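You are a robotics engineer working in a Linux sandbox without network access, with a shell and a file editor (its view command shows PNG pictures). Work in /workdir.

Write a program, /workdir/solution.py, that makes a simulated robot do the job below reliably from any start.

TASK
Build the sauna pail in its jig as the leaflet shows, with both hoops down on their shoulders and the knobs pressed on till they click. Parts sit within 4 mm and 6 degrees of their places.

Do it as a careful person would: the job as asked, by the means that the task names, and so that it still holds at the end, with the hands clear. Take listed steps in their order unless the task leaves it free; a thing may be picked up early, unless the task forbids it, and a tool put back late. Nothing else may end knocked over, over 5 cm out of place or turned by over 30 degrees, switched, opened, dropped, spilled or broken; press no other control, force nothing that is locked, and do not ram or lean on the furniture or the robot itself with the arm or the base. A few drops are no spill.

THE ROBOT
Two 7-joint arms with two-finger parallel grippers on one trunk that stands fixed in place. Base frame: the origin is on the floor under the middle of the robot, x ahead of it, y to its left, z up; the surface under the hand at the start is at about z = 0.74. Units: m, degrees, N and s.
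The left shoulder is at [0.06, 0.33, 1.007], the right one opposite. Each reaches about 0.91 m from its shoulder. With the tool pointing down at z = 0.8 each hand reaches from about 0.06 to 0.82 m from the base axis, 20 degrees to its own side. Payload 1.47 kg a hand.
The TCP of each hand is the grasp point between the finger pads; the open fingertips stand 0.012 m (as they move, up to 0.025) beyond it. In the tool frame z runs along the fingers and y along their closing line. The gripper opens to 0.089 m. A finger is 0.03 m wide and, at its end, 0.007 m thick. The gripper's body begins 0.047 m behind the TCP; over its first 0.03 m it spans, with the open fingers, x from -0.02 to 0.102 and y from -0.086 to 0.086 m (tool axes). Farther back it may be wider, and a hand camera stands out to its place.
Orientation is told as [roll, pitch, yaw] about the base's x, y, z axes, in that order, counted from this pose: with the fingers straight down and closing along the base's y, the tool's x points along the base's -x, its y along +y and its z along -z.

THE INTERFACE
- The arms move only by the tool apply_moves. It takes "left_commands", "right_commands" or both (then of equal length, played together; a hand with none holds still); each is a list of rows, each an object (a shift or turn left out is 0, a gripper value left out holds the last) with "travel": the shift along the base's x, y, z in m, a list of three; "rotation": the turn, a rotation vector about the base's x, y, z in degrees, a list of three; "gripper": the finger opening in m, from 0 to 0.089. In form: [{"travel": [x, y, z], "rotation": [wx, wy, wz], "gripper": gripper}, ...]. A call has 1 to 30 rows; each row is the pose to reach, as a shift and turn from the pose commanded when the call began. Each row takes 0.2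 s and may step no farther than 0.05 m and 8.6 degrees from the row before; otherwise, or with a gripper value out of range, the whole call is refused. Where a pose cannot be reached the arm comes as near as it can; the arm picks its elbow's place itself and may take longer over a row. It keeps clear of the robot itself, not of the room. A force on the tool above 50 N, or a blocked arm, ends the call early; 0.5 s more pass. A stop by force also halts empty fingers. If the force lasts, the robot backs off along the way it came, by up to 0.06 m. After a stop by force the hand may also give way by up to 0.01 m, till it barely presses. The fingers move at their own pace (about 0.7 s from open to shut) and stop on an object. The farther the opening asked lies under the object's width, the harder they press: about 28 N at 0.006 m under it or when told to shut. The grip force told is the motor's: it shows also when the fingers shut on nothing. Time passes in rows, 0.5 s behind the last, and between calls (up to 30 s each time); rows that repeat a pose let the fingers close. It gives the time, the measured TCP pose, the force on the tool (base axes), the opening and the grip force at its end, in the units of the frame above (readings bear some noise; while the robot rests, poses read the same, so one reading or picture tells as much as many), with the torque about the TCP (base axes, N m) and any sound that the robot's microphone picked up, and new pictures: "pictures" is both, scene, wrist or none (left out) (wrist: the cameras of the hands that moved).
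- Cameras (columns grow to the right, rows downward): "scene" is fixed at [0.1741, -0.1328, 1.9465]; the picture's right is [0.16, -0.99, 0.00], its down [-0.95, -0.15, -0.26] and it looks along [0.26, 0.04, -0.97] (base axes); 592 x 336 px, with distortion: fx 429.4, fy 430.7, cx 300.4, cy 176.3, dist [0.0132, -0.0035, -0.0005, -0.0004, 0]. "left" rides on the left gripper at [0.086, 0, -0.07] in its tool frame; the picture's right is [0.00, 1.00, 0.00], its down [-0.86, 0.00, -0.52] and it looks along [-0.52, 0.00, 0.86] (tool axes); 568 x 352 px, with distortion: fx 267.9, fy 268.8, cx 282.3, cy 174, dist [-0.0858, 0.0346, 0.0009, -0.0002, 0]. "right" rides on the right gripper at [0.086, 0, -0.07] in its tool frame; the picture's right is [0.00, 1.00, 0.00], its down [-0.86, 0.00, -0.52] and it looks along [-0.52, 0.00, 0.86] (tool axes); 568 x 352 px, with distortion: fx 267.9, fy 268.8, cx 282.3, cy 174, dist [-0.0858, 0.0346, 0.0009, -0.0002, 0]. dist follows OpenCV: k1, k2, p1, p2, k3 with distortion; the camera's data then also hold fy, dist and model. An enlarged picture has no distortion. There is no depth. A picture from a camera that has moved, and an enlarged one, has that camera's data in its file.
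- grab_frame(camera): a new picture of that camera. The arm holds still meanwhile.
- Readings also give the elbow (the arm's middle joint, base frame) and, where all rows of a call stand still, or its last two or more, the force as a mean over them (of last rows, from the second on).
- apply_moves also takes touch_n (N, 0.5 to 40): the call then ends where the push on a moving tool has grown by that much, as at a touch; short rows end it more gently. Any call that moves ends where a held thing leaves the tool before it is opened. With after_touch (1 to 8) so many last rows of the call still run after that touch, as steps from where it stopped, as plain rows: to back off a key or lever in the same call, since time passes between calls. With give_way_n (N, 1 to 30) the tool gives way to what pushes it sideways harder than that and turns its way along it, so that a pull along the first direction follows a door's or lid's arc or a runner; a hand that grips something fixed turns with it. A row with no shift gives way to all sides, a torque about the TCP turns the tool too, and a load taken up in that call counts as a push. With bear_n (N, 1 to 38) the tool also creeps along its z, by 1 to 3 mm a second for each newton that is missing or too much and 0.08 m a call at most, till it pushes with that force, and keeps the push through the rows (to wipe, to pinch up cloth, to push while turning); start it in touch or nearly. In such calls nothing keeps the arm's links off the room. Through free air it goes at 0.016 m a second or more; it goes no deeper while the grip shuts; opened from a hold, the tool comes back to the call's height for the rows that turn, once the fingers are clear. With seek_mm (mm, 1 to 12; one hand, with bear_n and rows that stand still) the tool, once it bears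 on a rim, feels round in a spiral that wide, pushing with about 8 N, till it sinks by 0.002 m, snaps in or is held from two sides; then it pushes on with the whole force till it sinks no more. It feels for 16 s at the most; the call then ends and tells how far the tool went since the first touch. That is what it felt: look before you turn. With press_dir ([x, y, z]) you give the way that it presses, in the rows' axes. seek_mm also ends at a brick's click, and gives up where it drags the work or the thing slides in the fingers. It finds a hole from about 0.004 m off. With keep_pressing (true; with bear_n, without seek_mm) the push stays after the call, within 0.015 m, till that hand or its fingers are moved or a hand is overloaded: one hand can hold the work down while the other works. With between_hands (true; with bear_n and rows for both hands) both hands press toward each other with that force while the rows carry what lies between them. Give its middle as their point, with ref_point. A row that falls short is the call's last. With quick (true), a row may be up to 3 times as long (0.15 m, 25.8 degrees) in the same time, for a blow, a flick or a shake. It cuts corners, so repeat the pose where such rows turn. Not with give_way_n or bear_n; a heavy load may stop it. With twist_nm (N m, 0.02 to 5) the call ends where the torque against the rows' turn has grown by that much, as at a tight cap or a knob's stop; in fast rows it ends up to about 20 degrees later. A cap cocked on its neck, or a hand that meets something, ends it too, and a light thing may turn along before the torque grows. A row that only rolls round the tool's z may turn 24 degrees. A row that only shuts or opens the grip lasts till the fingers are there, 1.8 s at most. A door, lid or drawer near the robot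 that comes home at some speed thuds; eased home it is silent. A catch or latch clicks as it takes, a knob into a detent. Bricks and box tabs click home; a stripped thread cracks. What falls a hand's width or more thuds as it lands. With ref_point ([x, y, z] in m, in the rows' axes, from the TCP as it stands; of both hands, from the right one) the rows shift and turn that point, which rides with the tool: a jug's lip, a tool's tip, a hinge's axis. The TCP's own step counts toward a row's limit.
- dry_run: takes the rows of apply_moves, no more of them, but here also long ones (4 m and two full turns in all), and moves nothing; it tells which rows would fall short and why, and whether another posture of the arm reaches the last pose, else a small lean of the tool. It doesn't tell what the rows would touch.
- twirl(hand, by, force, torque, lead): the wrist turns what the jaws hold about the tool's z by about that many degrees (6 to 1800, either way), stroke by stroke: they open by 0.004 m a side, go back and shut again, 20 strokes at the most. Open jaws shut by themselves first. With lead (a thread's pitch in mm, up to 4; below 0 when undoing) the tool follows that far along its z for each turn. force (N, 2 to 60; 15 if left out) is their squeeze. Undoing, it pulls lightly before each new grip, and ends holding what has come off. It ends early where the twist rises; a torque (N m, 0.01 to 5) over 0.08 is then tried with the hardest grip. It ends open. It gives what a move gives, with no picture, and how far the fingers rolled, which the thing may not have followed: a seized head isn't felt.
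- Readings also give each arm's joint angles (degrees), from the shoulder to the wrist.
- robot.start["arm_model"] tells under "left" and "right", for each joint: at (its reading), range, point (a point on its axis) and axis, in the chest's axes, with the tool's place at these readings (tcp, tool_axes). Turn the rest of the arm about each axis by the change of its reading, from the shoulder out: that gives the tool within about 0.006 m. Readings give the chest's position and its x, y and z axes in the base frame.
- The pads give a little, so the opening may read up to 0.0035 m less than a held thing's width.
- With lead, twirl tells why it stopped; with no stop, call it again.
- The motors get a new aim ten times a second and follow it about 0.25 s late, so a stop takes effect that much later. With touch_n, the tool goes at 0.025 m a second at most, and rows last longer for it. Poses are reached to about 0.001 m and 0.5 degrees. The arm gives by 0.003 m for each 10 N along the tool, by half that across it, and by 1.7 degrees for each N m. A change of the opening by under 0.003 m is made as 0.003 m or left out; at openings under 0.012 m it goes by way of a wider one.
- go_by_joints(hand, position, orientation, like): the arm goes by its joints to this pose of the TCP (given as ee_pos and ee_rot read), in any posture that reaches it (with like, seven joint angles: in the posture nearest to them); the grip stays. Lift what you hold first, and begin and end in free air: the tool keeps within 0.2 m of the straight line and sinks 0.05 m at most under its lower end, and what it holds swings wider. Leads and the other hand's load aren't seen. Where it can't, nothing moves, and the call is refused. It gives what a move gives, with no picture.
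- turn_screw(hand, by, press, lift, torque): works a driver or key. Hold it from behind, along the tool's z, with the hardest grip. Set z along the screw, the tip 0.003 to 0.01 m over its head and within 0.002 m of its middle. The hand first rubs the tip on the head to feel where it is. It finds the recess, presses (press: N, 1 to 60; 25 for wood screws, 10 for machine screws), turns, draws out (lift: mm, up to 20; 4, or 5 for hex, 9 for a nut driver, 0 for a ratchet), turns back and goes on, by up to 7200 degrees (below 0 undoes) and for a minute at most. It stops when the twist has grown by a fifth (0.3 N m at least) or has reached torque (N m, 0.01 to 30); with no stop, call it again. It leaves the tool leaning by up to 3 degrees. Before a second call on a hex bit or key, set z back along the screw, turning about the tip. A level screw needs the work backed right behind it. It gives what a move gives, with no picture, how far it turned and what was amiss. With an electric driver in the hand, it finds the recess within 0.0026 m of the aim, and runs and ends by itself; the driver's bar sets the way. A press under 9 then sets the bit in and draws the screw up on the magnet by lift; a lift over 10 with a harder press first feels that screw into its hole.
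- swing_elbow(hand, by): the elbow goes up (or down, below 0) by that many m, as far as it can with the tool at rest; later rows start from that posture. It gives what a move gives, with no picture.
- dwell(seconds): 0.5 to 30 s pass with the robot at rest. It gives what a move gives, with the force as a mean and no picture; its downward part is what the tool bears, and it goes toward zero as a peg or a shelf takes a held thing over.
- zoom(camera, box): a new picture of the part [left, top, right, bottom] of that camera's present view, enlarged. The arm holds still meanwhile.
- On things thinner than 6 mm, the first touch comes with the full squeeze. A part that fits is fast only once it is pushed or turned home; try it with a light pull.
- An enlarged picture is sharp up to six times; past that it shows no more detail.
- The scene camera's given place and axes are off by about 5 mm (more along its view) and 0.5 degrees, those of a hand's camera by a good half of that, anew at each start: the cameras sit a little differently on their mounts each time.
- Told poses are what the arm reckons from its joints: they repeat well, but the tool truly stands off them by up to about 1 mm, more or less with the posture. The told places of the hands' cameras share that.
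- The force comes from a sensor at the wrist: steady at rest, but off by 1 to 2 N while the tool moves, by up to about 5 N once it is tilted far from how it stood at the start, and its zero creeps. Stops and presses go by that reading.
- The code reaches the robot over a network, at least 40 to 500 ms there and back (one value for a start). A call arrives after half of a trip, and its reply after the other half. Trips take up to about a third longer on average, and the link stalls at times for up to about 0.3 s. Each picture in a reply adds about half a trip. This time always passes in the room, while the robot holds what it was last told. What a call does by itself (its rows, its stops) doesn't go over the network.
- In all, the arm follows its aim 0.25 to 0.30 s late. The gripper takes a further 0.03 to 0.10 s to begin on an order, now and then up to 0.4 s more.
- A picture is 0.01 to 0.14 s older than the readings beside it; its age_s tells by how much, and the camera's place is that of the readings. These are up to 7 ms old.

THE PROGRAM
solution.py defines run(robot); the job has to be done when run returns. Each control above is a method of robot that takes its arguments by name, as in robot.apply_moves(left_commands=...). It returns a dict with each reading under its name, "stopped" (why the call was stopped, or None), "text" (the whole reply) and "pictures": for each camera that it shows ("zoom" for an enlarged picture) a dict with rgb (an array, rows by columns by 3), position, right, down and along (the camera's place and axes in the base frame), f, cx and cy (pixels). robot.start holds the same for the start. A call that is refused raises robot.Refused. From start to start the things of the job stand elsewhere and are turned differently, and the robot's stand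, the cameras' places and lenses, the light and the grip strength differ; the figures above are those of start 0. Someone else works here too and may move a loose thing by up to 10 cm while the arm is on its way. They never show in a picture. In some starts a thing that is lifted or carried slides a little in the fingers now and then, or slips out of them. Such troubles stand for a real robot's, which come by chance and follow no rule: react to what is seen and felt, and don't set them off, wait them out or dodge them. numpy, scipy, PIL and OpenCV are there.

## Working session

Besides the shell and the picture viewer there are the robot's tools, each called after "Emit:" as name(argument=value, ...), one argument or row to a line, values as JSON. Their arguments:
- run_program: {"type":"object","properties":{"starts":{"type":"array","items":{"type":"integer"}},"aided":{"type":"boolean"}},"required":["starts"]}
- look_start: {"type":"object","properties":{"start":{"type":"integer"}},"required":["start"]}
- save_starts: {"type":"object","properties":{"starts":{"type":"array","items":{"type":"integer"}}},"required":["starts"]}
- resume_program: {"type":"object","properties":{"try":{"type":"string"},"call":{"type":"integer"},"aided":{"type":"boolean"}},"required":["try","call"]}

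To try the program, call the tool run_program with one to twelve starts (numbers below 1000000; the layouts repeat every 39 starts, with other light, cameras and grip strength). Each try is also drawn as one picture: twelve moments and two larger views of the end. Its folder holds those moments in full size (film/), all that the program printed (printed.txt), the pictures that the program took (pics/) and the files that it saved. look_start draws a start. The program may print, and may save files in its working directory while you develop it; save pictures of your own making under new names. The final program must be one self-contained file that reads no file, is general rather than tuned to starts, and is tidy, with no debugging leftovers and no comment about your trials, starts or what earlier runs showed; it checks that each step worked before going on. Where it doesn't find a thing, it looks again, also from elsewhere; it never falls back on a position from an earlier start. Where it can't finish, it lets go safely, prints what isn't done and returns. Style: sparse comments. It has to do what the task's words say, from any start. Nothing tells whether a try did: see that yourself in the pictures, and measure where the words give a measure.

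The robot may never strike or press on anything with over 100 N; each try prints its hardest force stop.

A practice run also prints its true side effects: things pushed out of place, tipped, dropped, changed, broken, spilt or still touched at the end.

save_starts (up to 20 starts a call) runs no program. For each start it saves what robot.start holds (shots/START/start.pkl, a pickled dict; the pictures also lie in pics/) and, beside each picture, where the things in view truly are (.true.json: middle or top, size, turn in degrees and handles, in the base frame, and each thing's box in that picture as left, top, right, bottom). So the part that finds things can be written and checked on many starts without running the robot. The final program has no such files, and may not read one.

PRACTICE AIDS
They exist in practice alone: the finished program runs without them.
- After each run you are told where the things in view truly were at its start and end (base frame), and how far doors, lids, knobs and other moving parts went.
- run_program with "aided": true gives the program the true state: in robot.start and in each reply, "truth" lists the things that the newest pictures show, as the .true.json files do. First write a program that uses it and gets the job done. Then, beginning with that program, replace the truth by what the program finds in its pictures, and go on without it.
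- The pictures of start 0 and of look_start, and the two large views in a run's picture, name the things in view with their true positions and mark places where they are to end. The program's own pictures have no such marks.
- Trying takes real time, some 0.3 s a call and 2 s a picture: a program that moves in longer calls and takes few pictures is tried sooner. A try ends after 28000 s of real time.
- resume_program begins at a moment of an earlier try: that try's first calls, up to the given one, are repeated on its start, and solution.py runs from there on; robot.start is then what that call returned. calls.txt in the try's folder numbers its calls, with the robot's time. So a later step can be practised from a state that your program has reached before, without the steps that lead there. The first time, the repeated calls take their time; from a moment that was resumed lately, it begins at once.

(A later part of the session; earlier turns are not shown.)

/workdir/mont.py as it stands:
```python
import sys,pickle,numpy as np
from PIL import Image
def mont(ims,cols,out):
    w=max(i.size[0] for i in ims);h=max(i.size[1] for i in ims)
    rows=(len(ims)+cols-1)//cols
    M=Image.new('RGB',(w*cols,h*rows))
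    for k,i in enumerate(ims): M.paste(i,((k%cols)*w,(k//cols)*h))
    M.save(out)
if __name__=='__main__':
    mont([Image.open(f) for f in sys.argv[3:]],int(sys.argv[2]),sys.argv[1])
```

Emit:
run_program(
  starts=[3],
  aided=true,
)

```text
start 3: the program ran to its end; ended at 4 s after 7 calls; force stops 0; side effects: none; picture: runs/004_start3/film.png
truly, at the start (base frame, m): tall brown stave middle [0.236, -0.203, 0.839], turned -139.0 degrees; short pale stave middle [0.617, -0.198, 0.802], turned 170.0 degrees; short pale stave middle [0.451, -0.102, 0.802], turned -177.0 degrees; short pale stave middle [0.603, -0.08, 0.802], turned 132.0 degrees; short pale stave middle [0.313, -0.042, 0.802], turned -53.0 degrees; short pale stave middle [0.556, 0.059, 0.802], turned 20.0 degrees; short pale stave middle [0.568, -0.003, 0.802], turned -134.0 degrees; tall brown stave middle [0.282, 0.053, 0.839], turned 126.0 degrees; short pale stave middle [0.424, 0.245, 0.802], turned 118.0 degrees; short pale stave middle [0.232, 0.236, 0.802], turned -169.0 degrees; short pale stave middle [0.236, -0.009, 0.802], turned -145.0 degrees; short pale stave middle [0.519, 0.116, 0.802], turned 102.0 degrees; short pale stave middle [0.328, 0.476, 0.802], turned -83.0 degrees; short pale stave middle [0.242, 0.364, 0.802], turned 102.0 degrees; wide copper hoop middle [0.507, 0.438, 0.748], turned 51.0 degrees; narrow copper hoop middle [0.418, -0.346, 0.748], turned 52.0 degrees
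truly, at the end (base frame, m): tall brown stave middle [0.236, -0.203, 0.839], turned -139.0 degrees; short pale stave middle [0.617, -0.198, 0.802], turned 170.0 degrees; short pale stave middle [0.451, -0.102, 0.802], turned -177.0 degrees; short pale stave middle [0.603, -0.08, 0.802], turned 132.0 degrees; short pale stave middle [0.313, -0.042, 0.802], turned -53.0 degrees; short pale stave middle [0.556, 0.059, 0.802], turned 20.0 degrees; short pale stave middle [0.568, -0.003, 0.802], turned -134.0 degrees; tall brown stave middle [0.282, 0.053, 0.839], turned 126.0 degrees; short pale stave middle [0.424, 0.245, 0.802], turned 118.0 degrees; short pale stave middle [0.232, 0.236, 0.802], turned -169.0 degrees; short pale stave middle [0.236, -0.009, 0.802], turned -145.0 degrees; short pale stave middle [0.519, 0.116, 0.802], turned 102.0 degrees; short pale stave middle [0.328, 0.476, 0.802], turned -83.0 degrees; short pale stave middle [0.242, 0.364, 0.802], turned 102.0 degrees; wide copper hoop middle [0.507, 0.438, 0.748], turned 51.0 degrees; narrow copper hoop middle [0.418, -0.346, 0.748], turned 52.0 degrees
_top_z': [0.74, 0.865]}, {'name': 'wide copper hoop', 'centre': [0.507, 0.438, 0.748], 'size': [0.172, 0.172, 0.017], 'yaw': 51.0, 'tilt': 0, 'foot_top_z': [0.74, 0.757]}, {'name': 'narrow copper hoop', 'centre': [0.418, -0.346, 0.748], 'size': [0.161, 0.161, 0.017], 'yaw': 52.0, 'tilt': 0, 'foot_top_z': [0.74, 0.757]}]
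clock: 1.1
left_ee_pos: [0.3502, 0.4505, 1.1005]
left_ee_rot: [0.1, -0.2, 0.0]
left_ft_force: [0.0, -0.1, 0.2]
left_wrist_torque: [0.02, 0.0, -0.01]
left_grip_width: 0.0888
left_finger_force: 0.0
left_joint angles: [-62.8, -37.0, 27.1, 123.3, 15.9, 90.4, 139.6]
left_elbow: [0.0179, 0.195, 1.2689]
right_ee_pos: [0.4634, -0.0065, 1.1002]
right_ee_rot: [0.0, 0.0, -0.1]
right_ft_force: [0.3, 0.0, 0.2]
right_wrist_torque: [0.0, 0.05, 0.0]
right_grip_width: 0.0888
right_finger_force: 0.0
right_joint angles: [26.0, 8.7, 14.3, 84.8, -2.1, 86.8, -139.7]
right_elbow: [0.139, -0.2768, 1.289]
chest position: [-0.0001, -0.0001, 1.0069]
chest axes: [[1.0, 0.0, 0.0], [0.0, 1.0, 0.0], [0.0, 0.0, 1.0]]
clock: 2.8
left_ee_pos: [0.35, 0.4494, 1.0996]
left_ee_rot: [0.0, 0.0, 0.0]
left_ft_force: [0.2, -0.2, 0.0]
left_wrist_torque: [0.04, 0.03, -0.01]
left_grip_width: 0.0888
left_finger_force: 0.1
left_joint angles: [-62.8, -37.0, 27.2, 123.4, 16.0, 90.5, 139.6]
left_elbow: [0.0179, 0.195, 1.2689]
right_ee_pos: [0.5503, -0.0704, 1.0501]
right_ee_rot: [-0.2, -29.9, 0.2]
right_ft_force: [-0.2, -0.1, 0.5]
right_wrist_torque: [0.04, 0.01, 0.01]
right_grip_width: 0.0888
right_finger_force: 0.1
right_joint angles: [22.3, -3.1, 10.0, 116.5, -22.4, 43.1, -134.4]
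right_elbow: [0.0891, -0.3079, 1.302]
chest position: [-0.0001, -0.0001, 1.0069]
chest axes: [[1.0, -0.0001, 0.0], [0.0001, 1.0, 0.0], [0.0, 0.0, 1.0]]
taken
{'position': array([ 0.4404, -0.0688,  1.0671]), 'right': array([ 5.e-04,  1.e+00, -4.e-03]), 'down': array([0.4852, 0.0033, 0.8744]), 'along': array([ 0.8744, -0.0024, -0.4852]), 'f': 519.9, 'cx': 280.2, 'cy': 171.7, 'age_s': 0.043, 'rgb': (351, 568, 3)}
{'position': array([ 0.4404, -0.0688,  1.0672]), 'right': array([ 5.e-04,  1.e+00, -4.e-03]), 'down': array([0.4852, 0.0033, 0.8744]), 'along': array([ 0.8744, -0.0024, -0.4852]), 'f': 510.5, 'cx': 280.2, 'cy': 347.2, 'age_s': 0.022, 'rgb': (351, 568, 3)}
{'position': array([ 0.4404, -0.0688,  1.0672]), 'right': array([ 4.e-04,  1.e+00, -4.e-03]), 'down': array([0.4852, 0.0033, 0.8744]), 'along': array([ 0.8744, -0.0024, -0.4852]), 'f': 511.8, 'cx': 280.3, 'cy': -3.8, 'age_s': 0.025, 'rgb': (351, 568, 3)}
```

```bash
cd /workdir; ls -R runs/004_start3; cat runs/004_start3/calls.txt; python mont.py v/a.png 2 runs/004_start3/pics/00[1-9]*.png
```

```text
runs/004_start3:
calls.txt
film
film.png
pics
printed.txt
solution.py

runs/004_start3/film:
00_0s.png
01_0s.png
02_0s.png
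03_4s.png
04_4s.png
05_4s.png
06_4s.png
07_4s.png
08_4s.png
09_4s.png
10_4s.png
11_4s.png

runs/004_start3/pics:
000_left.json
000_left.png
000_right.json
000_right.png
000_scene.json
000_scene.png
003_right.json
003_right.png
004_zoom.json
004_zoom.png
005_zoom.json
005_zoom.png
006_zoom.json
006_zoom.png
007_scene.json
007_scene.png
1 1.1 s go_by_joints
2 2.8 s go_by_joints
3 3.0 s grab_frame
4 3.2 s zoom
5 3.4 s zoom
6 3.5 s zoom
7 3.7 s grab_frame
```

View /workdir/v/a.png

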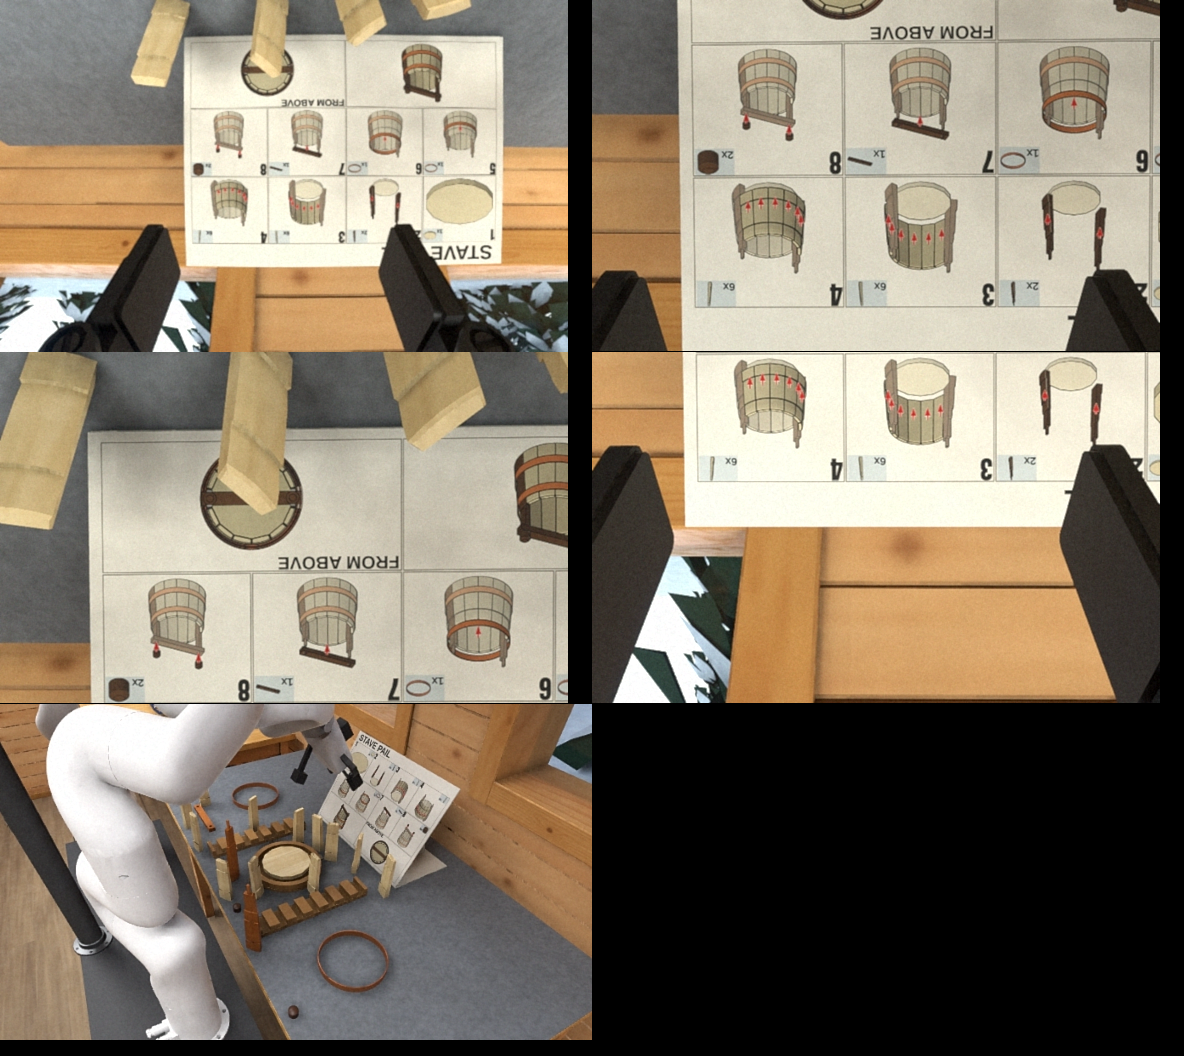

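View /workdir/runs/004_start3/film.png

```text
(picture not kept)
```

```bash
cd /workdir; cat > solution.py <<'E'
import numpy as np, pickle
from scipy.spatial.transform import Rotation as Rot
R0=np.diag([-1.,1,-1])
def run(robot):
    log=[]
    def keep(r): log.append(r); return r
    r=robot.go_by_joints(hand='left',position=[0.35,0.45,1.1],orientation=[0,0,0])
    r=robot.go_by_joints(hand='right',position=[0.55,-0.07,1.05],orientation=[0,-30,0])
    for box in ([420,170,510,250],[343,170,430,250],[265,170,352,250],[186,170,272,250],[420,102,510,182],[343,102,430,182],[265,102,352,182],[186,102,272,182],[380,36,470,110],[225,36,315,110]):
        r=robot.zoom(camera='right',box=box)
    r=robot.go_by_joints(hand='right',position=[0.45,0.0,1.0],orientation=[0,25,0])
    keep(robot.grab_frame(camera='right'))
    keep(robot.zoom(camera='right',box=[142,88,426,264]))
    keep(robot.zoom(camera='right',box=[142,0,426,176]))
    pickle.dump(log,open('log.pkl','wb'))
E
```

```text
(no output)
```

Emit:
run_program(
  starts=[3],
  aided=true,
)

```text
start 3: the program ran to its end; ended at 7 s after 16 calls; force stops 0; side effects: none; picture: runs/005_start3/film.png
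truly, at the start (base frame, m): tall brown stave middle [0.236, -0.203, 0.839], turned -139.0 degrees; short pale stave middle [0.617, -0.198, 0.802], turned 170.0 degrees; short pale stave middle [0.451, -0.102, 0.802], turned -177.0 degrees; short pale stave middle [0.603, -0.08, 0.802], turned 132.0 degrees; short pale stave middle [0.313, -0.042, 0.802], turned -53.0 degrees; short pale stave middle [0.556, 0.059, 0.802], turned 20.0 degrees; short pale stave middle [0.568, -0.003, 0.802], turned -134.0 degrees; tall brown stave middle [0.282, 0.053, 0.839], turned 126.0 degrees; short pale stave middle [0.424, 0.245, 0.802], turned 118.0 degrees; short pale stave middle [0.232, 0.236, 0.802], turned -169.0 degrees; short pale stave middle [0.236, -0.009, 0.802], turned -145.0 degrees; short pale stave middle [0.519, 0.116, 0.802], turned 102.0 degrees; short pale stave middle [0.328, 0.476, 0.802], turned -83.0 degrees; short pale stave middle [0.242, 0.364, 0.802], turned 102.0 degrees; wide copper hoop middle [0.507, 0.438, 0.748], turned 51.0 degrees; narrow copper hoop middle [0.418, -0.346, 0.748], turned 52.0 degrees
truly, at the end (base frame, m): tall brown stave middle [0.236, -0.203, 0.839], turned -139.0 degrees; short pale stave middle [0.617, -0.198, 0.802], turned 170.0 degrees; short pale stave middle [0.451, -0.102, 0.802], turned -177.0 degrees; short pale stave middle [0.603, -0.08, 0.802], turned 132.0 degrees; short pale stave middle [0.313, -0.042, 0.802], turned -53.0 degrees; short pale stave middle [0.556, 0.059, 0.802], turned 20.0 degrees; short pale stave middle [0.568, -0.003, 0.802], turned -134.0 degrees; tall brown stave middle [0.282, 0.053, 0.839], turned 126.0 degrees; short pale stave middle [0.424, 0.245, 0.802], turned 118.0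 degrees; short pale stave middle [0.232, 0.236, 0.802], turned -169.0 degrees; short pale stave middle [0.236, -0.009, 0.802], turned -145.0 degrees; short pale stave middle [0.519, 0.116, 0.802], turned 102.0 degrees; short pale stave middle [0.328, 0.476, 0.802], turned -83.0 degrees; short pale stave middle [0.242, 0.364, 0.802], turned 102.0 degrees; wide copper hoop middle [0.507, 0.438, 0.748], turned 51.0 degrees; narrow copper hoop middle [0.418, -0.346, 0.748], turned 52.0 degrees
```

```bash
cd /workdir; ls runs/005_start3/ runs/005_start3/pics; python - <<'E'
from mont import *
import glob
fs=sorted(glob.glob('runs/005_start3/pics/*zoom.png'))
mont([Image.open(f).rotate(180) for f in fs[:10]],4,'v/a.png')
mont([Image.open(f) for f in sorted(glob.glob('runs/005_start3/pics/01[4-9]*.png'))],2,'v/b.png')
E
```

```text
runs/005_start3/:
calls.txt
film
film.png
log.pkl
pics
printed.txt
solution.py

runs/005_start3/pics:
000_left.json
000_left.png
000_right.json
000_right.png
000_scene.json
000_scene.png
003_zoom.json
003_zoom.png
004_zoom.json
004_zoom.png
005_zoom.json
005_zoom.png
006_zoom.json
006_zoom.png
007_zoom.json
007_zoom.png
008_zoom.json
008_zoom.png
009_zoom.json
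009_zoom.png
010_zoom.json
010_zoom.png
011_zoom.json
011_zoom.png
012_zoom.json
012_zoom.png
015_right.json
015_right.png
016_zoom.json
016_zoom.png
017_zoom.json
017_zoom.png
```

View /workdir/v/a.png

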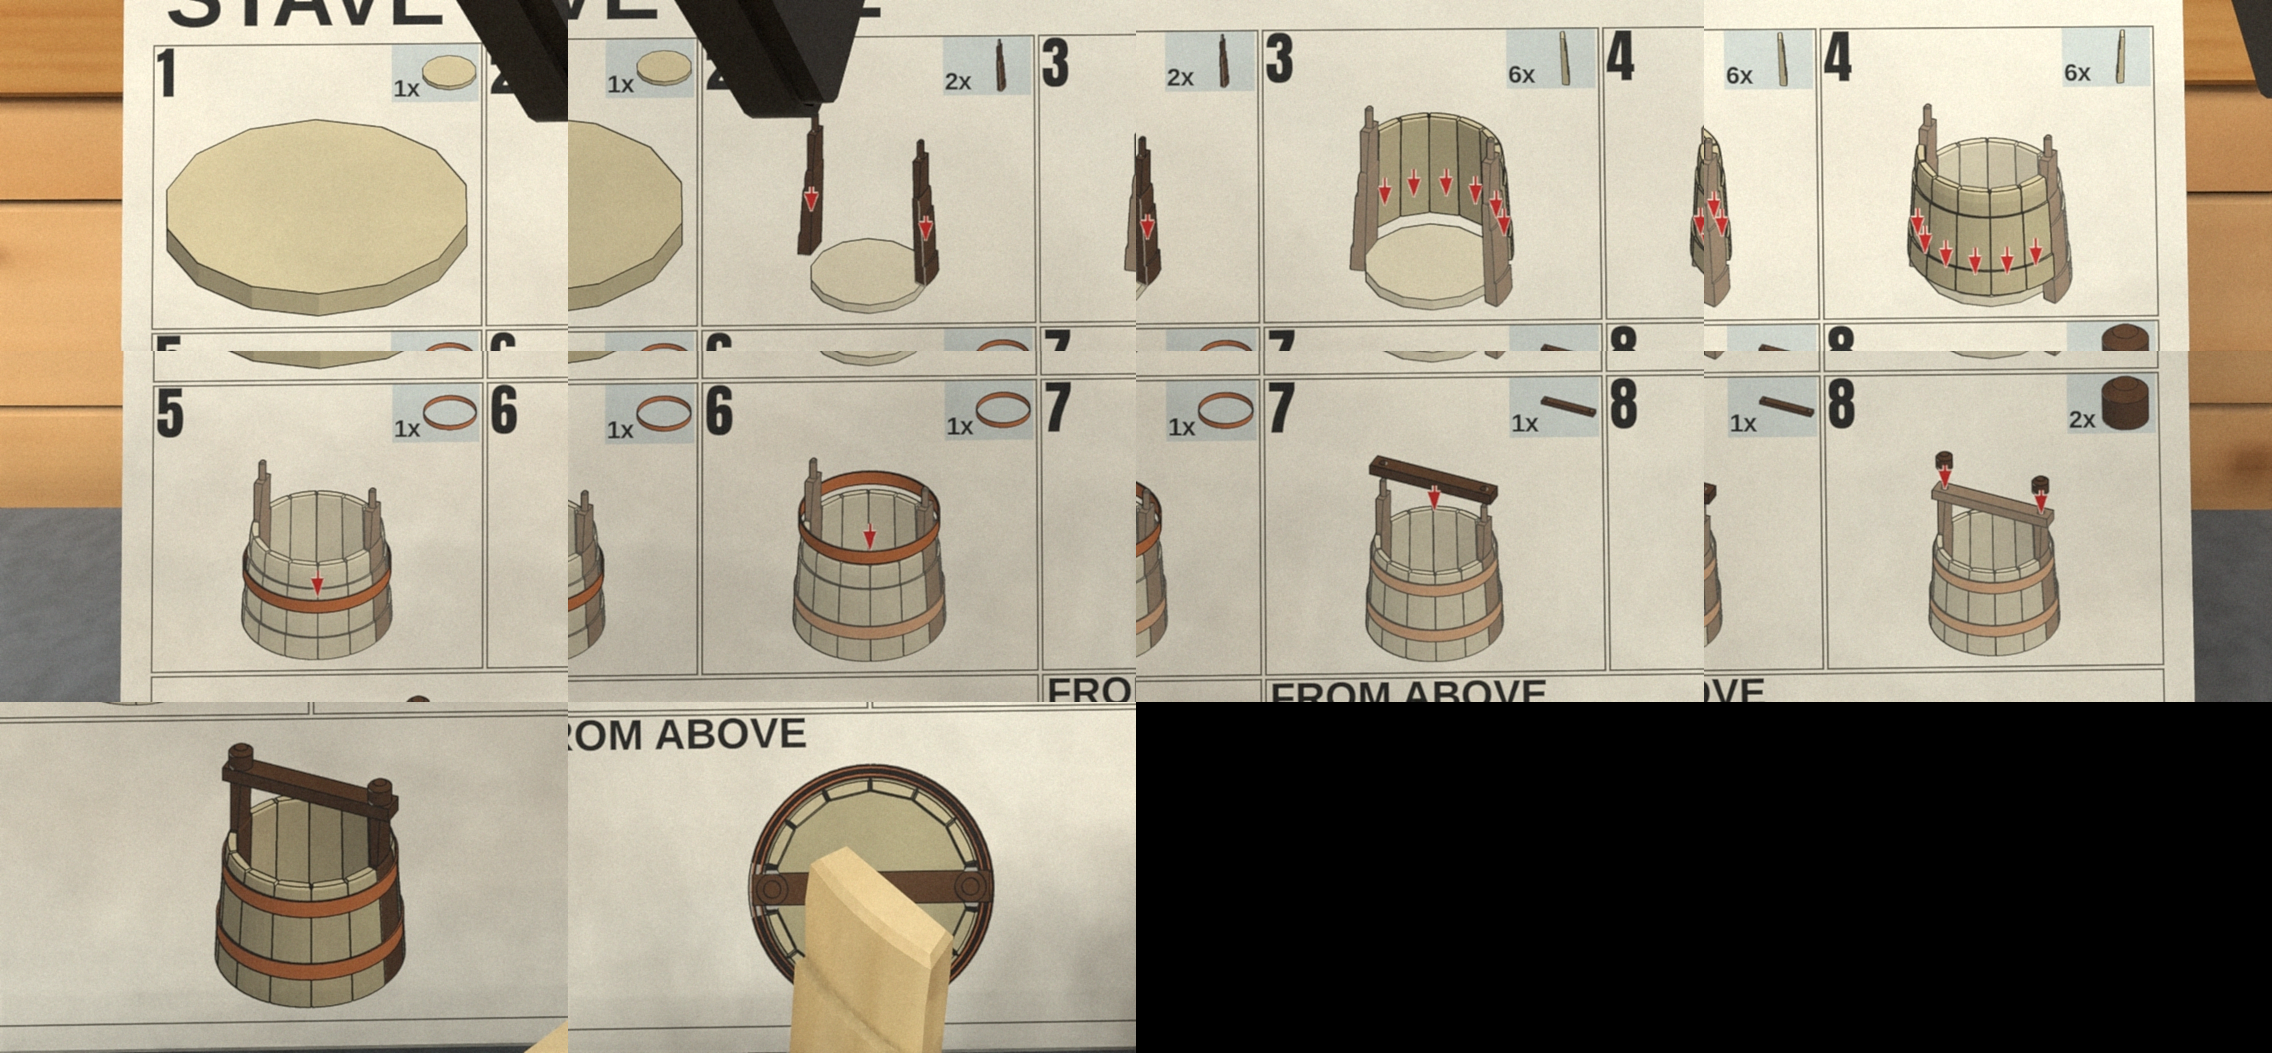

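View /workdir/v/b.png

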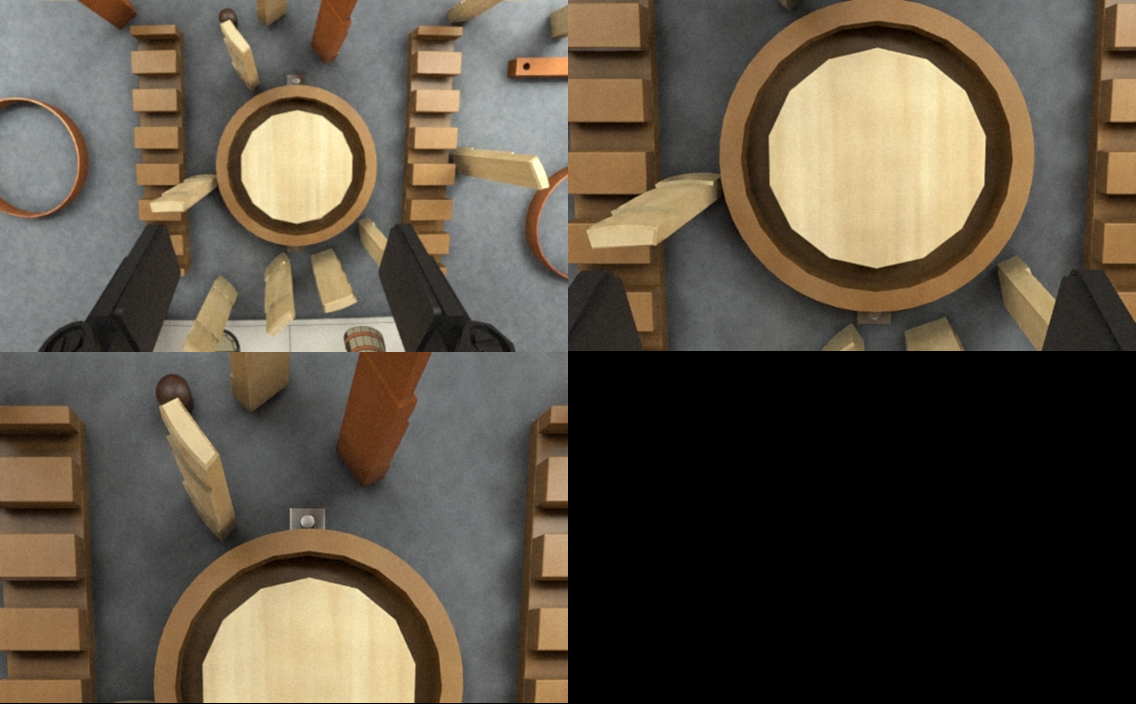

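```bash
cd /workdir; python - <<'E'
import pickle,numpy as np
for s in range(0,40,5):
    d=pickle.load(open(f'shots/{s}/start.pkl','rb'))
    for c in ('left','right'):
        p=d['pictures'][c]; print(s,c,p['f'],p['fy'],p['cx'],p['cy'],p['dist'], d[c+'_joint angles'])
E
python -c "import cv2,scipy,numpy;print(cv2.__version__,scipy.__version__,numpy.__version__)"; pip list 2>/dev/null | head -30; which gcc g++ cc
cat > devlib.py <<'E'
import numpy as np, pickle
from scipy.spatial.transform import Rotation as Rot
R0=np.diag([-1.,1,-1])
CAM_P=np.array([0.086,0,-0.07]); CAM_R=np.array([[0,1,0],[-0.8554,0,-0.518],[-0.518,0,0.8554]]).T
def rpy2R(r): return Rot.from_euler('xyz',r,degrees=True).as_matrix()@R0
def R2rpy(R): return Rot.from_matrix(R@R0).as_euler('xyz',degrees=True).tolist()
def rz(a): return Rot.from_euler('z',a,degrees=True).as_matrix()
def ry(a): return Rot.from_euler('y',a,degrees=True).as_matrix()
def rx(a): return Rot.from_euler('x',a,degrees=True).as_matrix()
def look(eye,target,yaw=None):
    eye=np.array(eye,float);a=np.array(target)-eye;a/=np.linalg.norm(a)
    h=np.array([np.cos(np.radians(yaw)),np.sin(np.radians(yaw)),0]) if yaw is not None else a
    r=np.cross([0,0,1],h);r-=a*(r@a);r/=np.linalg.norm(r)
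    C=np.array([r,np.cross(a,r),a]).T
    R=C@CAM_R.T
    return eye-R@CAM_P,R
class D:
    def __init__(s,robot): s.r=robot;s.last=robot.start;s.log=[]
    def pose(s,h): return np.array(s.last[h+'_ee_pos']),rpy2R(s.last[h+'_ee_rot'])
    def go(s,h,p,R,like=None):
        k={} if like is None else {'like':list(like)}
        try: s.last=s.r.go_by_joints(hand=h,position=[float(x) for x in p],orientation=R2rpy(R),**k)
        except s.r.Refused as e: print('refused',h,p,e); return False
        return True
    def move(s,h,p,R=None,grip=None,step=0.03,deg=7,hold=0,**kw):
        p0,Ra=s.pose(h); R=Ra if R is None else R
        d=np.array(p)-p0; w=Rot.from_matrix(R@Ra.T).as_rotvec(degrees=True)
        n=int(max(1,np.ceil(np.linalg.norm(d)/step),np.ceil(np.linalg.norm(w)/deg)))
        if n+hold>30:
            s.move(h,p0+d/2,Rot.from_rotvec(w/2,degrees=True).as_matrix()@Ra,grip,step,deg); return s.move(h,p,R,grip,step,deg,hold,**kw)
        rows=[dict(travel=(d*min(i,n)/n).tolist(),rotation=(w*min(i,n)/n).tolist()) for i in range(1,n+1+hold)]
        if grip is not None:
            for r in rows: r['gripper']=grip
        s.last=s.r.apply_moves(**{h+'_commands':rows},**kw)
        if s.last['stopped']: print('stopped',s.last['stopped'])
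        return s.last
    def grip(s,h,w):
        s.last=s.r.apply_moves(**{h+'_commands':[dict(gripper=w)]}); return s.last
    def shot(s,c,tag=''):
        r=s.r.grab_frame(camera=c); s.log.append(dict(tag=tag,cam=c,pic=r['pictures'][c],st={k:v for k,v in s.last.items() if k not in('pictures','truth')},truth=r.get('truth'))); return r['pictures'][c]
    def zoom(s,c,k,at=(284,176),tag=''):
        w,h=284/k,176/k; u=min(max(at[0],w),568-w);v=min(max(at[1],h),352-h)
        r=s.r.zoom(camera=c,box=[int(u-w),int(v-h),int(u+w),int(v+h)]); s.log.append(dict(tag=tag,cam=c,pic=r['pictures']['zoom'],st={k:v for k,v in s.last.items() if k not in('pictures','truth')},truth=r.get('truth'))); return r['pictures']['zoom']
    def px(s,h,X):
        p,R=s.pose(h); c=(R@CAM_R).T@(np.array(X)-p-R@CAM_P); x=c[:2]/c[2]; r2=x@x
        return x*(1-0.0858*r2+0.0346*r2*r2)*268+[282.3,174]
    def save(s): pickle.dump(s.log,open('log.pkl','wb'))
E
cat > exp.py <<'E'
def run(robot):
    d=D(robot)
    d.go('left',[0.35,0.45,1.1],R0)
    # right takes the stave at (0.617,-0.198)
    R=rz(170-90)@R0
    d.go('right',[0.617,-0.198,1.0],R)
    print(d.last['text'])
    d.grip('right',0.04)
    d.move('right',[0.617,-0.198,0.90],R)
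    d.shot('right','pre')
    d.move('right',[0.617,-0.198,0.866],R)
    d.shot('right','pre2')
    d.grip('right',0.0)
    print(d.last['text'])
    d.shot('right','held')
    d.move('right',[0.617,-0.198,1.05],R)
    d.move('right',[0.5,-0.1,1.15],rz(90)@R0)
    d.shot('right','held')
    p,RL=look([0.5,0.12,1.09],[0.5,-0.1,1.09])
    d.go('left',p,RL)
    print(d.last['text'])
    for y in (90,45,0,-45,-90):
        d.move('right',[0.5,-0.1,1.15],rz(y)@R0)
        print(y,d.last['right_joint angles'],d.last['right_ee_rot'])
        d.shot('left',f'y{y}')
        d.zoom('left',3,d.px('left',[0.5,-0.1,1.12]),f'y{y}')
        d.zoom('left',3,d.px('left',[0.5,-0.1,1.06]),f'y{y}')
    d.save()
E
cat devlib.py exp.py > solution.py
```

```text
0 left 267.9 268.8 282.3 174.0 [-0.0858  0.0346  0.0009 -0.0002  0.    ] [36.0, -9.5, 3.9, 109.8, 0.7, 79.6, -140.3]
0 right 267.9 268.8 282.3 174.0 [-0.0858  0.0346  0.0009 -0.0002  0.    ] [105.0, -36.1, -86.6, 102.6, -36.5, 81.8, -154.6]
5 left 267.9 268.8 282.3 174.0 [-0.0858  0.0346  0.0009 -0.0002  0.    ] [69.3, -20.5, -47.5, 115.4, -15.3, 79.2, -153.3]
5 right 267.9 268.8 282.3 174.0 [-0.0858  0.0346  0.0009 -0.0002  0.    ] [62.2, -34.0, -24.3, 122.0, -13.4, 89.6, -138.3]
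10 left 267.9 268.8 282.3 174.0 [-0.0858  0.0346  0.0009 -0.0002  0.    ] [27.3, 0.0, 6.2, 110.1, 0.0, 69.9, -146.6]
10 right 267.9 268.8 282.3 174.0 [-0.0858  0.0346  0.0009 -0.0002  0.    ] [-82.4, 33.7, 102.9, 110.7, -33.4, 79.7, -150.3]
15 left 267.9 268.8 282.3 174.0 [-0.0858  0.0346  0.0009 -0.0002  0.    ] [28.5, -1.7, 3.6, 114.1, 0.1, 67.6, -148.1]
15 right 267.9 268.8 282.3 174.0 [-0.0858  0.0346  0.0009 -0.0002  0.    ] [74.0, -48.1, -38.7, 121.6, -28.0, 98.2, -138.6]
20 left 267.9 268.8 282.3 174.0 [-0.0858  0.0346  0.0009 -0.0002  0.    ] [40.1, -11.2, -13.0, 119.2, -2.6, 71.8, -151.8]
20 right 267.9 268.8 282.3 174.0 [-0.0858  0.0346  0.0009 -0.0002  0.    ] [79.7, -33.4, -46.5, 122.2, -23.8, 82.9, -138.5]
25 left 267.9 268.8 282.3 174.0 [-0.0858  0.0346  0.0009 -0.0002  0.    ] [44.3, -8.3, -15.8, 120.1, -2.4, 68.0, -150.4]
25 right 267.9 268.8 282.3 174.0 [-0.0858  0.0346  0.0009 -0.0002  0.    ] [74.1, -43.6, -39.4, 119.7, -26.2, 96.0, -139.5]
30 left 267.9 268.8 282.3 174.0 [-0.0858  0.0346  0.0009 -0.0002  0.    ] [82.5, -39.2, -48.5, 125.0, -28.5, 84.2, -135.4]
30 right 267.9 268.8 282.3 174.0 [-0.0858  0.0346  0.0009 -0.0002  0.    ] [7.5, 6.0, 22.3, 97.0, -2.3, 77.5, -149.8]
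35 left 267.9 268.8 282.3 174.0 [-0.0858  0.0346  0.0009 -0.0002  0.    ] [61.1, -24.9, -22.7, 119.3, -9.3, 83.8, -138.7]
35 right 267.9 268.8 282.3 174.0 [-0.0858  0.0346  0.0009 -0.0002  0.    ] [90.2, -41.1, -60.3, 123.8, -35.1, 81.3, -136.6]
4.12.0 1.16.1 2.3.5
which: no gcc in (/usr/local/sbin:/usr/local/bin:/usr/sbin:/usr/bin:/sbin:/bin)
which: no g++ in (/usr/local/sbin:/usr/local/bin:/usr/sbin:/usr/bin:/sbin:/bin)
which: no cc in (/usr/local/sbin:/usr/local/bin:/usr/sbin:/usr/bin:/sbin:/bin)
```

Emit:
run_program(
  starts=[3],
  aided=true,
)

```text
start 3: the program ran to its end; ended at 29 s after 33 calls; force stops 0; side effects: stave is still touched; picture: runs/006_start3/film.png
truly, at the start (base frame, m): tall brown stave middle [0.236, -0.203, 0.839], turned -139.0 degrees; short pale stave middle [0.617, -0.198, 0.802], turned 170.0 degrees; short pale stave middle [0.451, -0.102, 0.802], turned -177.0 degrees; short pale stave middle [0.603, -0.08, 0.802], turned 132.0 degrees; short pale stave middle [0.313, -0.042, 0.802], turned -53.0 degrees; short pale stave middle [0.556, 0.059, 0.802], turned 20.0 degrees; short pale stave middle [0.568, -0.003, 0.802], turned -134.0 degrees; tall brown stave middle [0.282, 0.053, 0.839], turned 126.0 degrees; short pale stave middle [0.424, 0.245, 0.802], turned 118.0 degrees; short pale stave middle [0.232, 0.236, 0.802], turned -169.0 degrees; short pale stave middle [0.236, -0.009, 0.802], turned -145.0 degrees; short pale stave middle [0.519, 0.116, 0.802], turned 102.0 degrees; short pale stave middle [0.328, 0.476, 0.802], turned -83.0 degrees; short pale stave middle [0.242, 0.364, 0.802], turned 102.0 degrees; wide copper hoop middle [0.507, 0.438, 0.748], turned 51.0 degrees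; narrow copper hoop middle [0.418, -0.346, 0.748], turned 52.0 degrees
truly, at the end (base frame, m): tall brown stave middle [0.236, -0.203, 0.839], turned -139.0 degrees; short pale stave middle [0.499, -0.096, 1.087], turned 79.0 degrees; short pale stave middle [0.451, -0.102, 0.802], turned -177.0 degrees; short pale stave middle [0.603, -0.08, 0.802], turned 132.0 degrees; short pale stave middle [0.313, -0.042, 0.802], turned -53.0 degrees; short pale stave middle [0.556, 0.059, 0.802], turned 20.0 degrees; short pale stave middle [0.568, -0.003, 0.802], turned -134.0 degrees; tall brown stave middle [0.282, 0.053, 0.839], turned 126.0 degrees; short pale stave middle [0.424, 0.245, 0.802], turned 118.0 degrees; short pale stave middle [0.236, -0.009, 0.802], turned -145.0 degrees; short pale stave middle [0.519, 0.116, 0.802], turned 102.0 degrees; short pale stave middle [0.242, 0.364, 0.802], turned 102.0 degrees; wide copper hoop middle [0.507, 0.438, 0.748], turned 51.0 degrees; narrow copper hoop middle [0.418, -0.346, 0.748], turned 52.0 degrees; handle knob middle [0.244, -0.066, 0.749], turned -121.0 degrees; handle knob middle [0.24, -0.399, 0.749], turned -111.0 degrees
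[0.0, 0.0, 0.0]
left_ft_force: [0.1, 0.1, 0.0]
left_wrist_torque: [0.0, 0.01, 0.0]
left_grip_width: 0.0888
left_finger_force: 0.1
left_joint angles: [-62.9, -36.9, 27.2, 123.3, 15.9, 90.5, 139.6]
left_elbow: [0.018, 0.1958, 1.2691]
right_ee_pos: [0.6174, -0.1977, 1.0]
right_ee_rot: [0.0, 0.0, 79.8]
right_ft_force: [0.3, -0.4, 0.0]
right_wrist_torque: [0.06, 0.05, 0.0]
right_grip_width: 0.0888
right_finger_force: 0.0
right_joint angles: [45.8, 23.9, -41.1, 86.3, 16.0, 75.8, 103.4]
right_elbow: [0.1929, -0.2428, 1.259]
chest position: [-0.0, -0.0001, 1.0069]
chest axes: [[1.0, 0.0, -0.0001], [0.0, 1.0, 0.0], [0.0001, 0.0, 1.0]]
clock: 12.2
left_ee_pos: [0.35, 0.4502, 1.0996]
left_ee_rot: [0.0, 0.0, 0.0]
left_ft_force: [0.0, 0.0, 0.1]
left_mean force: [0.07, -0.06, 0.13]
left_wrist_torque: [0.0, 0.01, -0.01]
left_grip_width: 0.0888
left_finger_force: 0.0
left_joint angles: [-62.8, -36.9, 27.2, 123.3, 15.9, 90.5, 139.6]
left_elbow: [0.018, 0.1958, 1.2691]
right_ee_pos: [0.6167, -0.1979, 0.8658]
right_ee_rot: [0.0, 0.0, 79.9]
right_ft_force: [0.6, -0.3, 0.1]
right_mean force: [0.51, -0.22, 0.08]
right_wrist_torque: [0.05, 0.1, 0.01]
right_grip_width: 0.0111
right_finger_force: 27.5
right_joint angles: [44.3, 30.4, -36.8, 99.6, 21.2, 57.1, 99.7]
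right_elbow: [0.214, -0.2229, 1.238]
right joints allow a turn about the tool's z of: [90.0, -320.0]
chest position: [-0.0001, -0.0001, 1.0069]
chest axes: [[1.0, 0.0, 0.0], [0.0, 1.0, 0.0], [0.0, 0.0, 1.0]]
clock: 19.5
left_ee_pos: [0.5001, 0.0163, 1.1274]
left_ee_rot: [-0.3, -58.7, -89.6]
left_ft_force: [0.2, -0.2, 0.3]
left_wrist_torque: [-0.01, 0.06, 0.0]
left_grip_width: 0.0888
left_finger_force: 0.0
left_joint angles: [-8.8, -4.5, 24.3, 112.8, 64.9, 68.0, 81.0]
left_elbow: [0.088, 0.3119, 1.3029]
right_ee_pos: [0.4998, -0.1004, 1.1502]
right_ee_rot: [-0.3, 0.1, 90.2]
right_ft_force: [0.1, -0.5, -0.2]
right_wrist_torque: [0.08, 0.01, 0.0]
right_grip_width: 0.0111
right_finger_force: 28.6
right_joint angles: [59.5, 7.5, -35.5, 79.2, 4.2, 94.4, 114.3]
right_elbow: [0.1269, -0.276, 1.292]
chest position: [-0.0001, -0.0001, 1.0069]
chest axes: [[1.0, 0.0, 0.0], [0.0, 1.0, 0.0], [0.0, 0.0, 1.0]]
90 [59.1, 8.1, -35.6, 78.6, 4.9, 94.9, 114.0] [0.1, -0.2, 90.2]
45 [60.5, 8.0, -37.1, 78.8, 4.9, 94.8, 159.1] [0.1, 0.0, 44.9]
0 [85.7, 47.7, -107.9, 74.9, 49.9, 113.3, 175.0] [-0.1, 0.0, 0.2]
-45 [63.3, 75.5, -142.4, 71.7, 90.2, 144.0, 175.4] [0.0, 0.2, -10.9]
-90 [63.3, 75.5, -142.4, 71.7, 90.2, 143.9, 175.4] [0.0, 0.2, -10.9]
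```

```bash
cd /workdir; python - <<'E'
from mont import *
L=pickle.load(open('runs/006_start3/log.pkl','rb'))
mont([Image.fromarray(l['pic']['rgb']) for l in L[:4]],2,'v/a.png')
mont([Image.fromarray(l['pic']['rgb']) for l in L[4:16]],3,'v/b.png')
E
```

```text
(no output)
```

View /workdir/v/a.png

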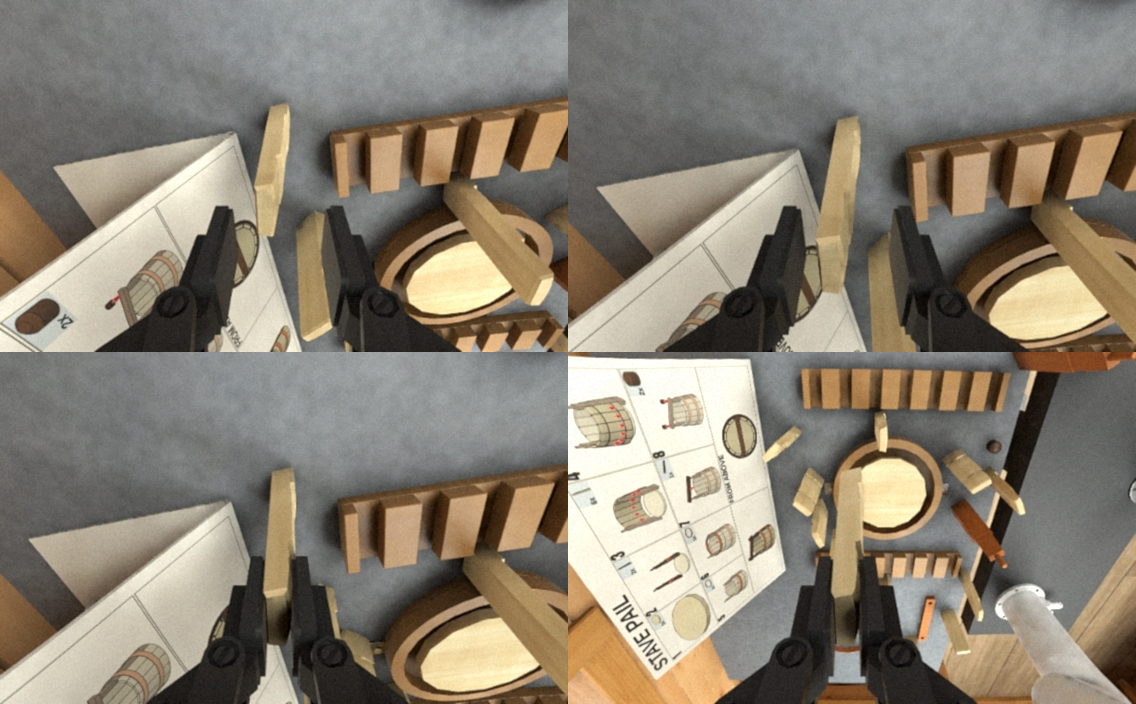

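View /workdir/v/b.png

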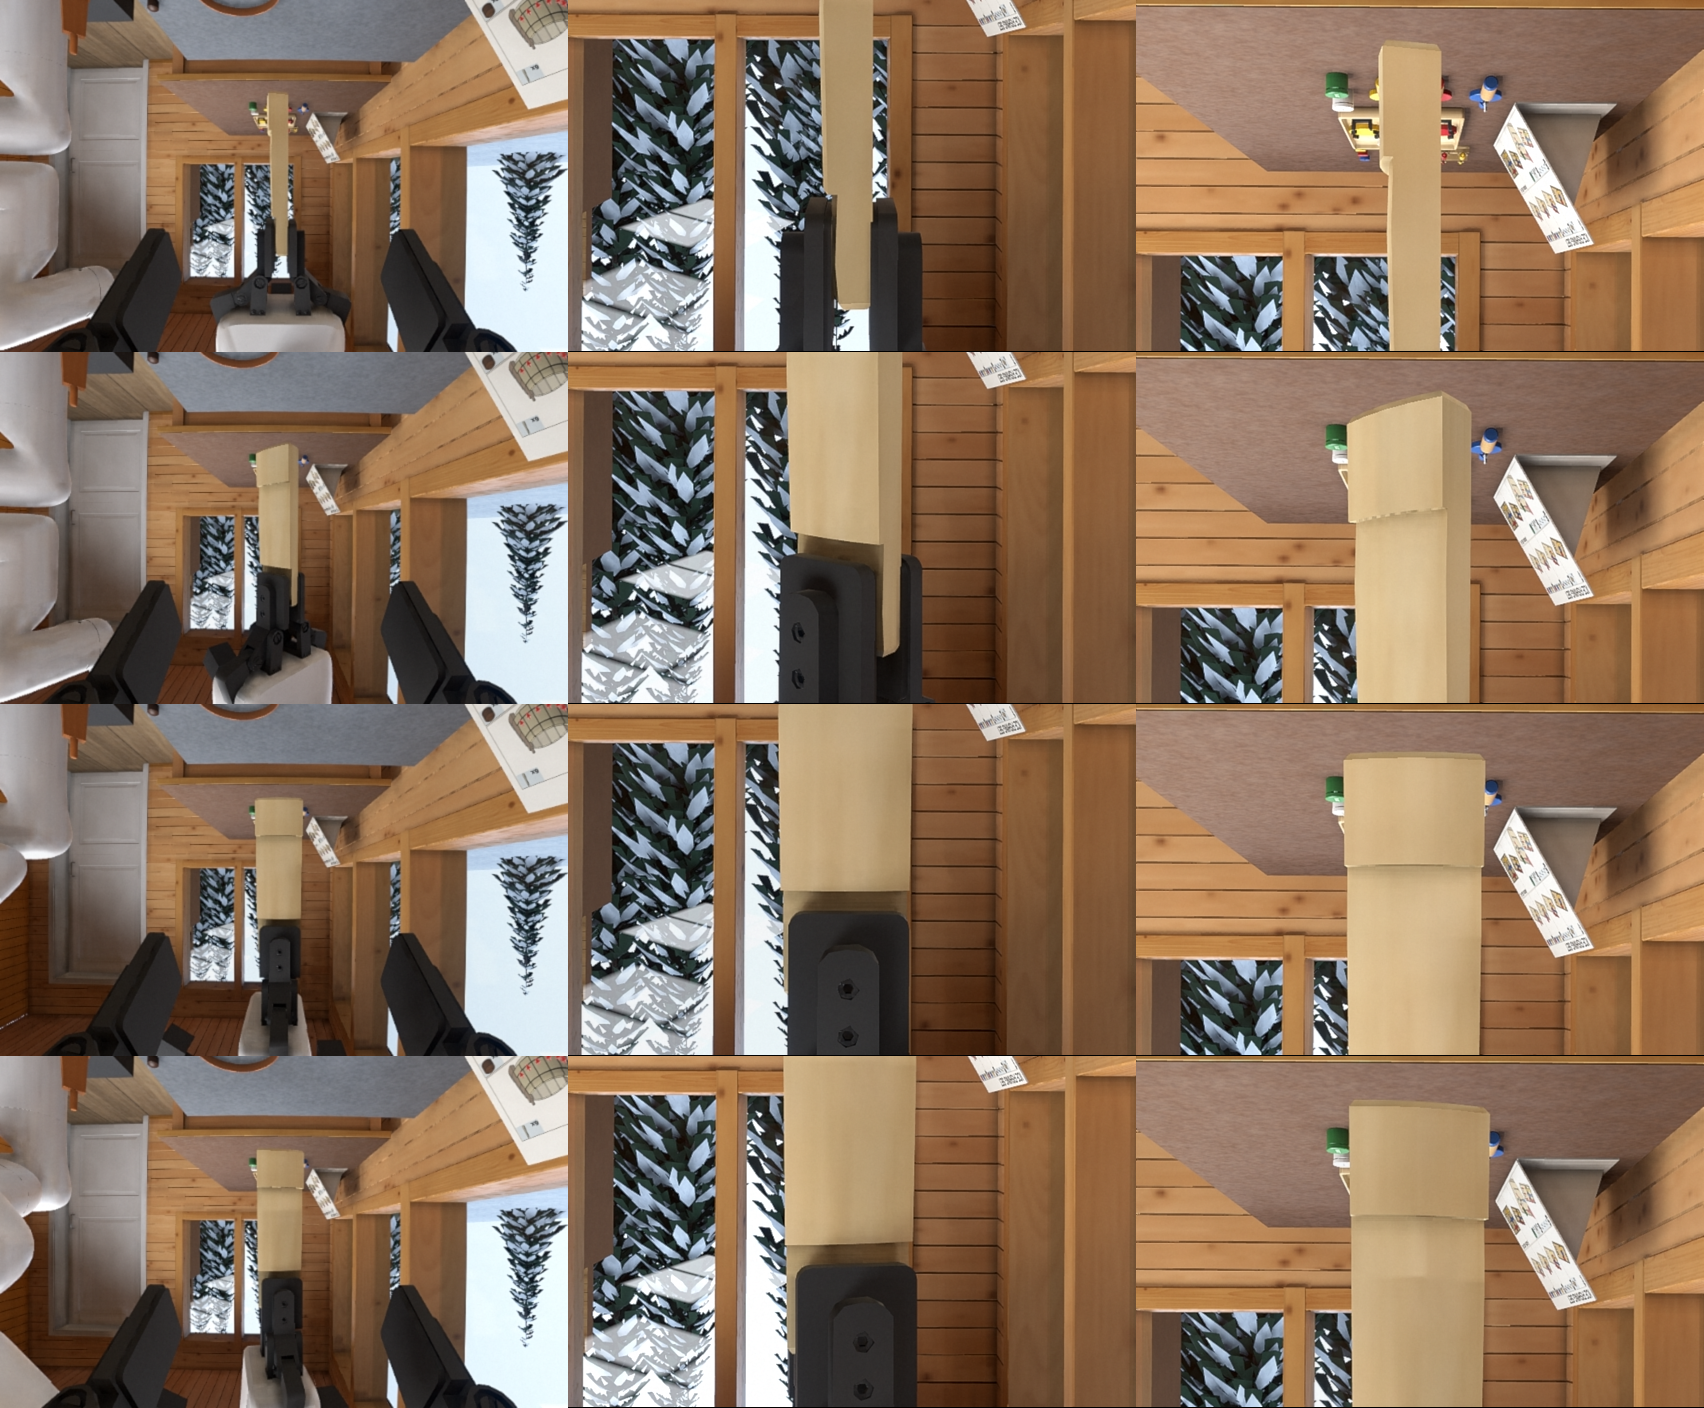

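```bash
cd /workdir; python - <<'E'
from mont import *
for g,S in enumerate([[5,10,11,12],[13,16,17,18],[25,26,27,32],[33,36,38,30]]):
    ims=[]
    for s in S:
        d=pickle.load(open(f'shots/{s}/start.pkl','rb'))
        for c in ('scene','left','right'): ims.append(Image.fromarray(d['pictures'][c]['rgb']))
    mont(ims,3,f'v/m{g}.png')
E
```

```text
(no output)
```

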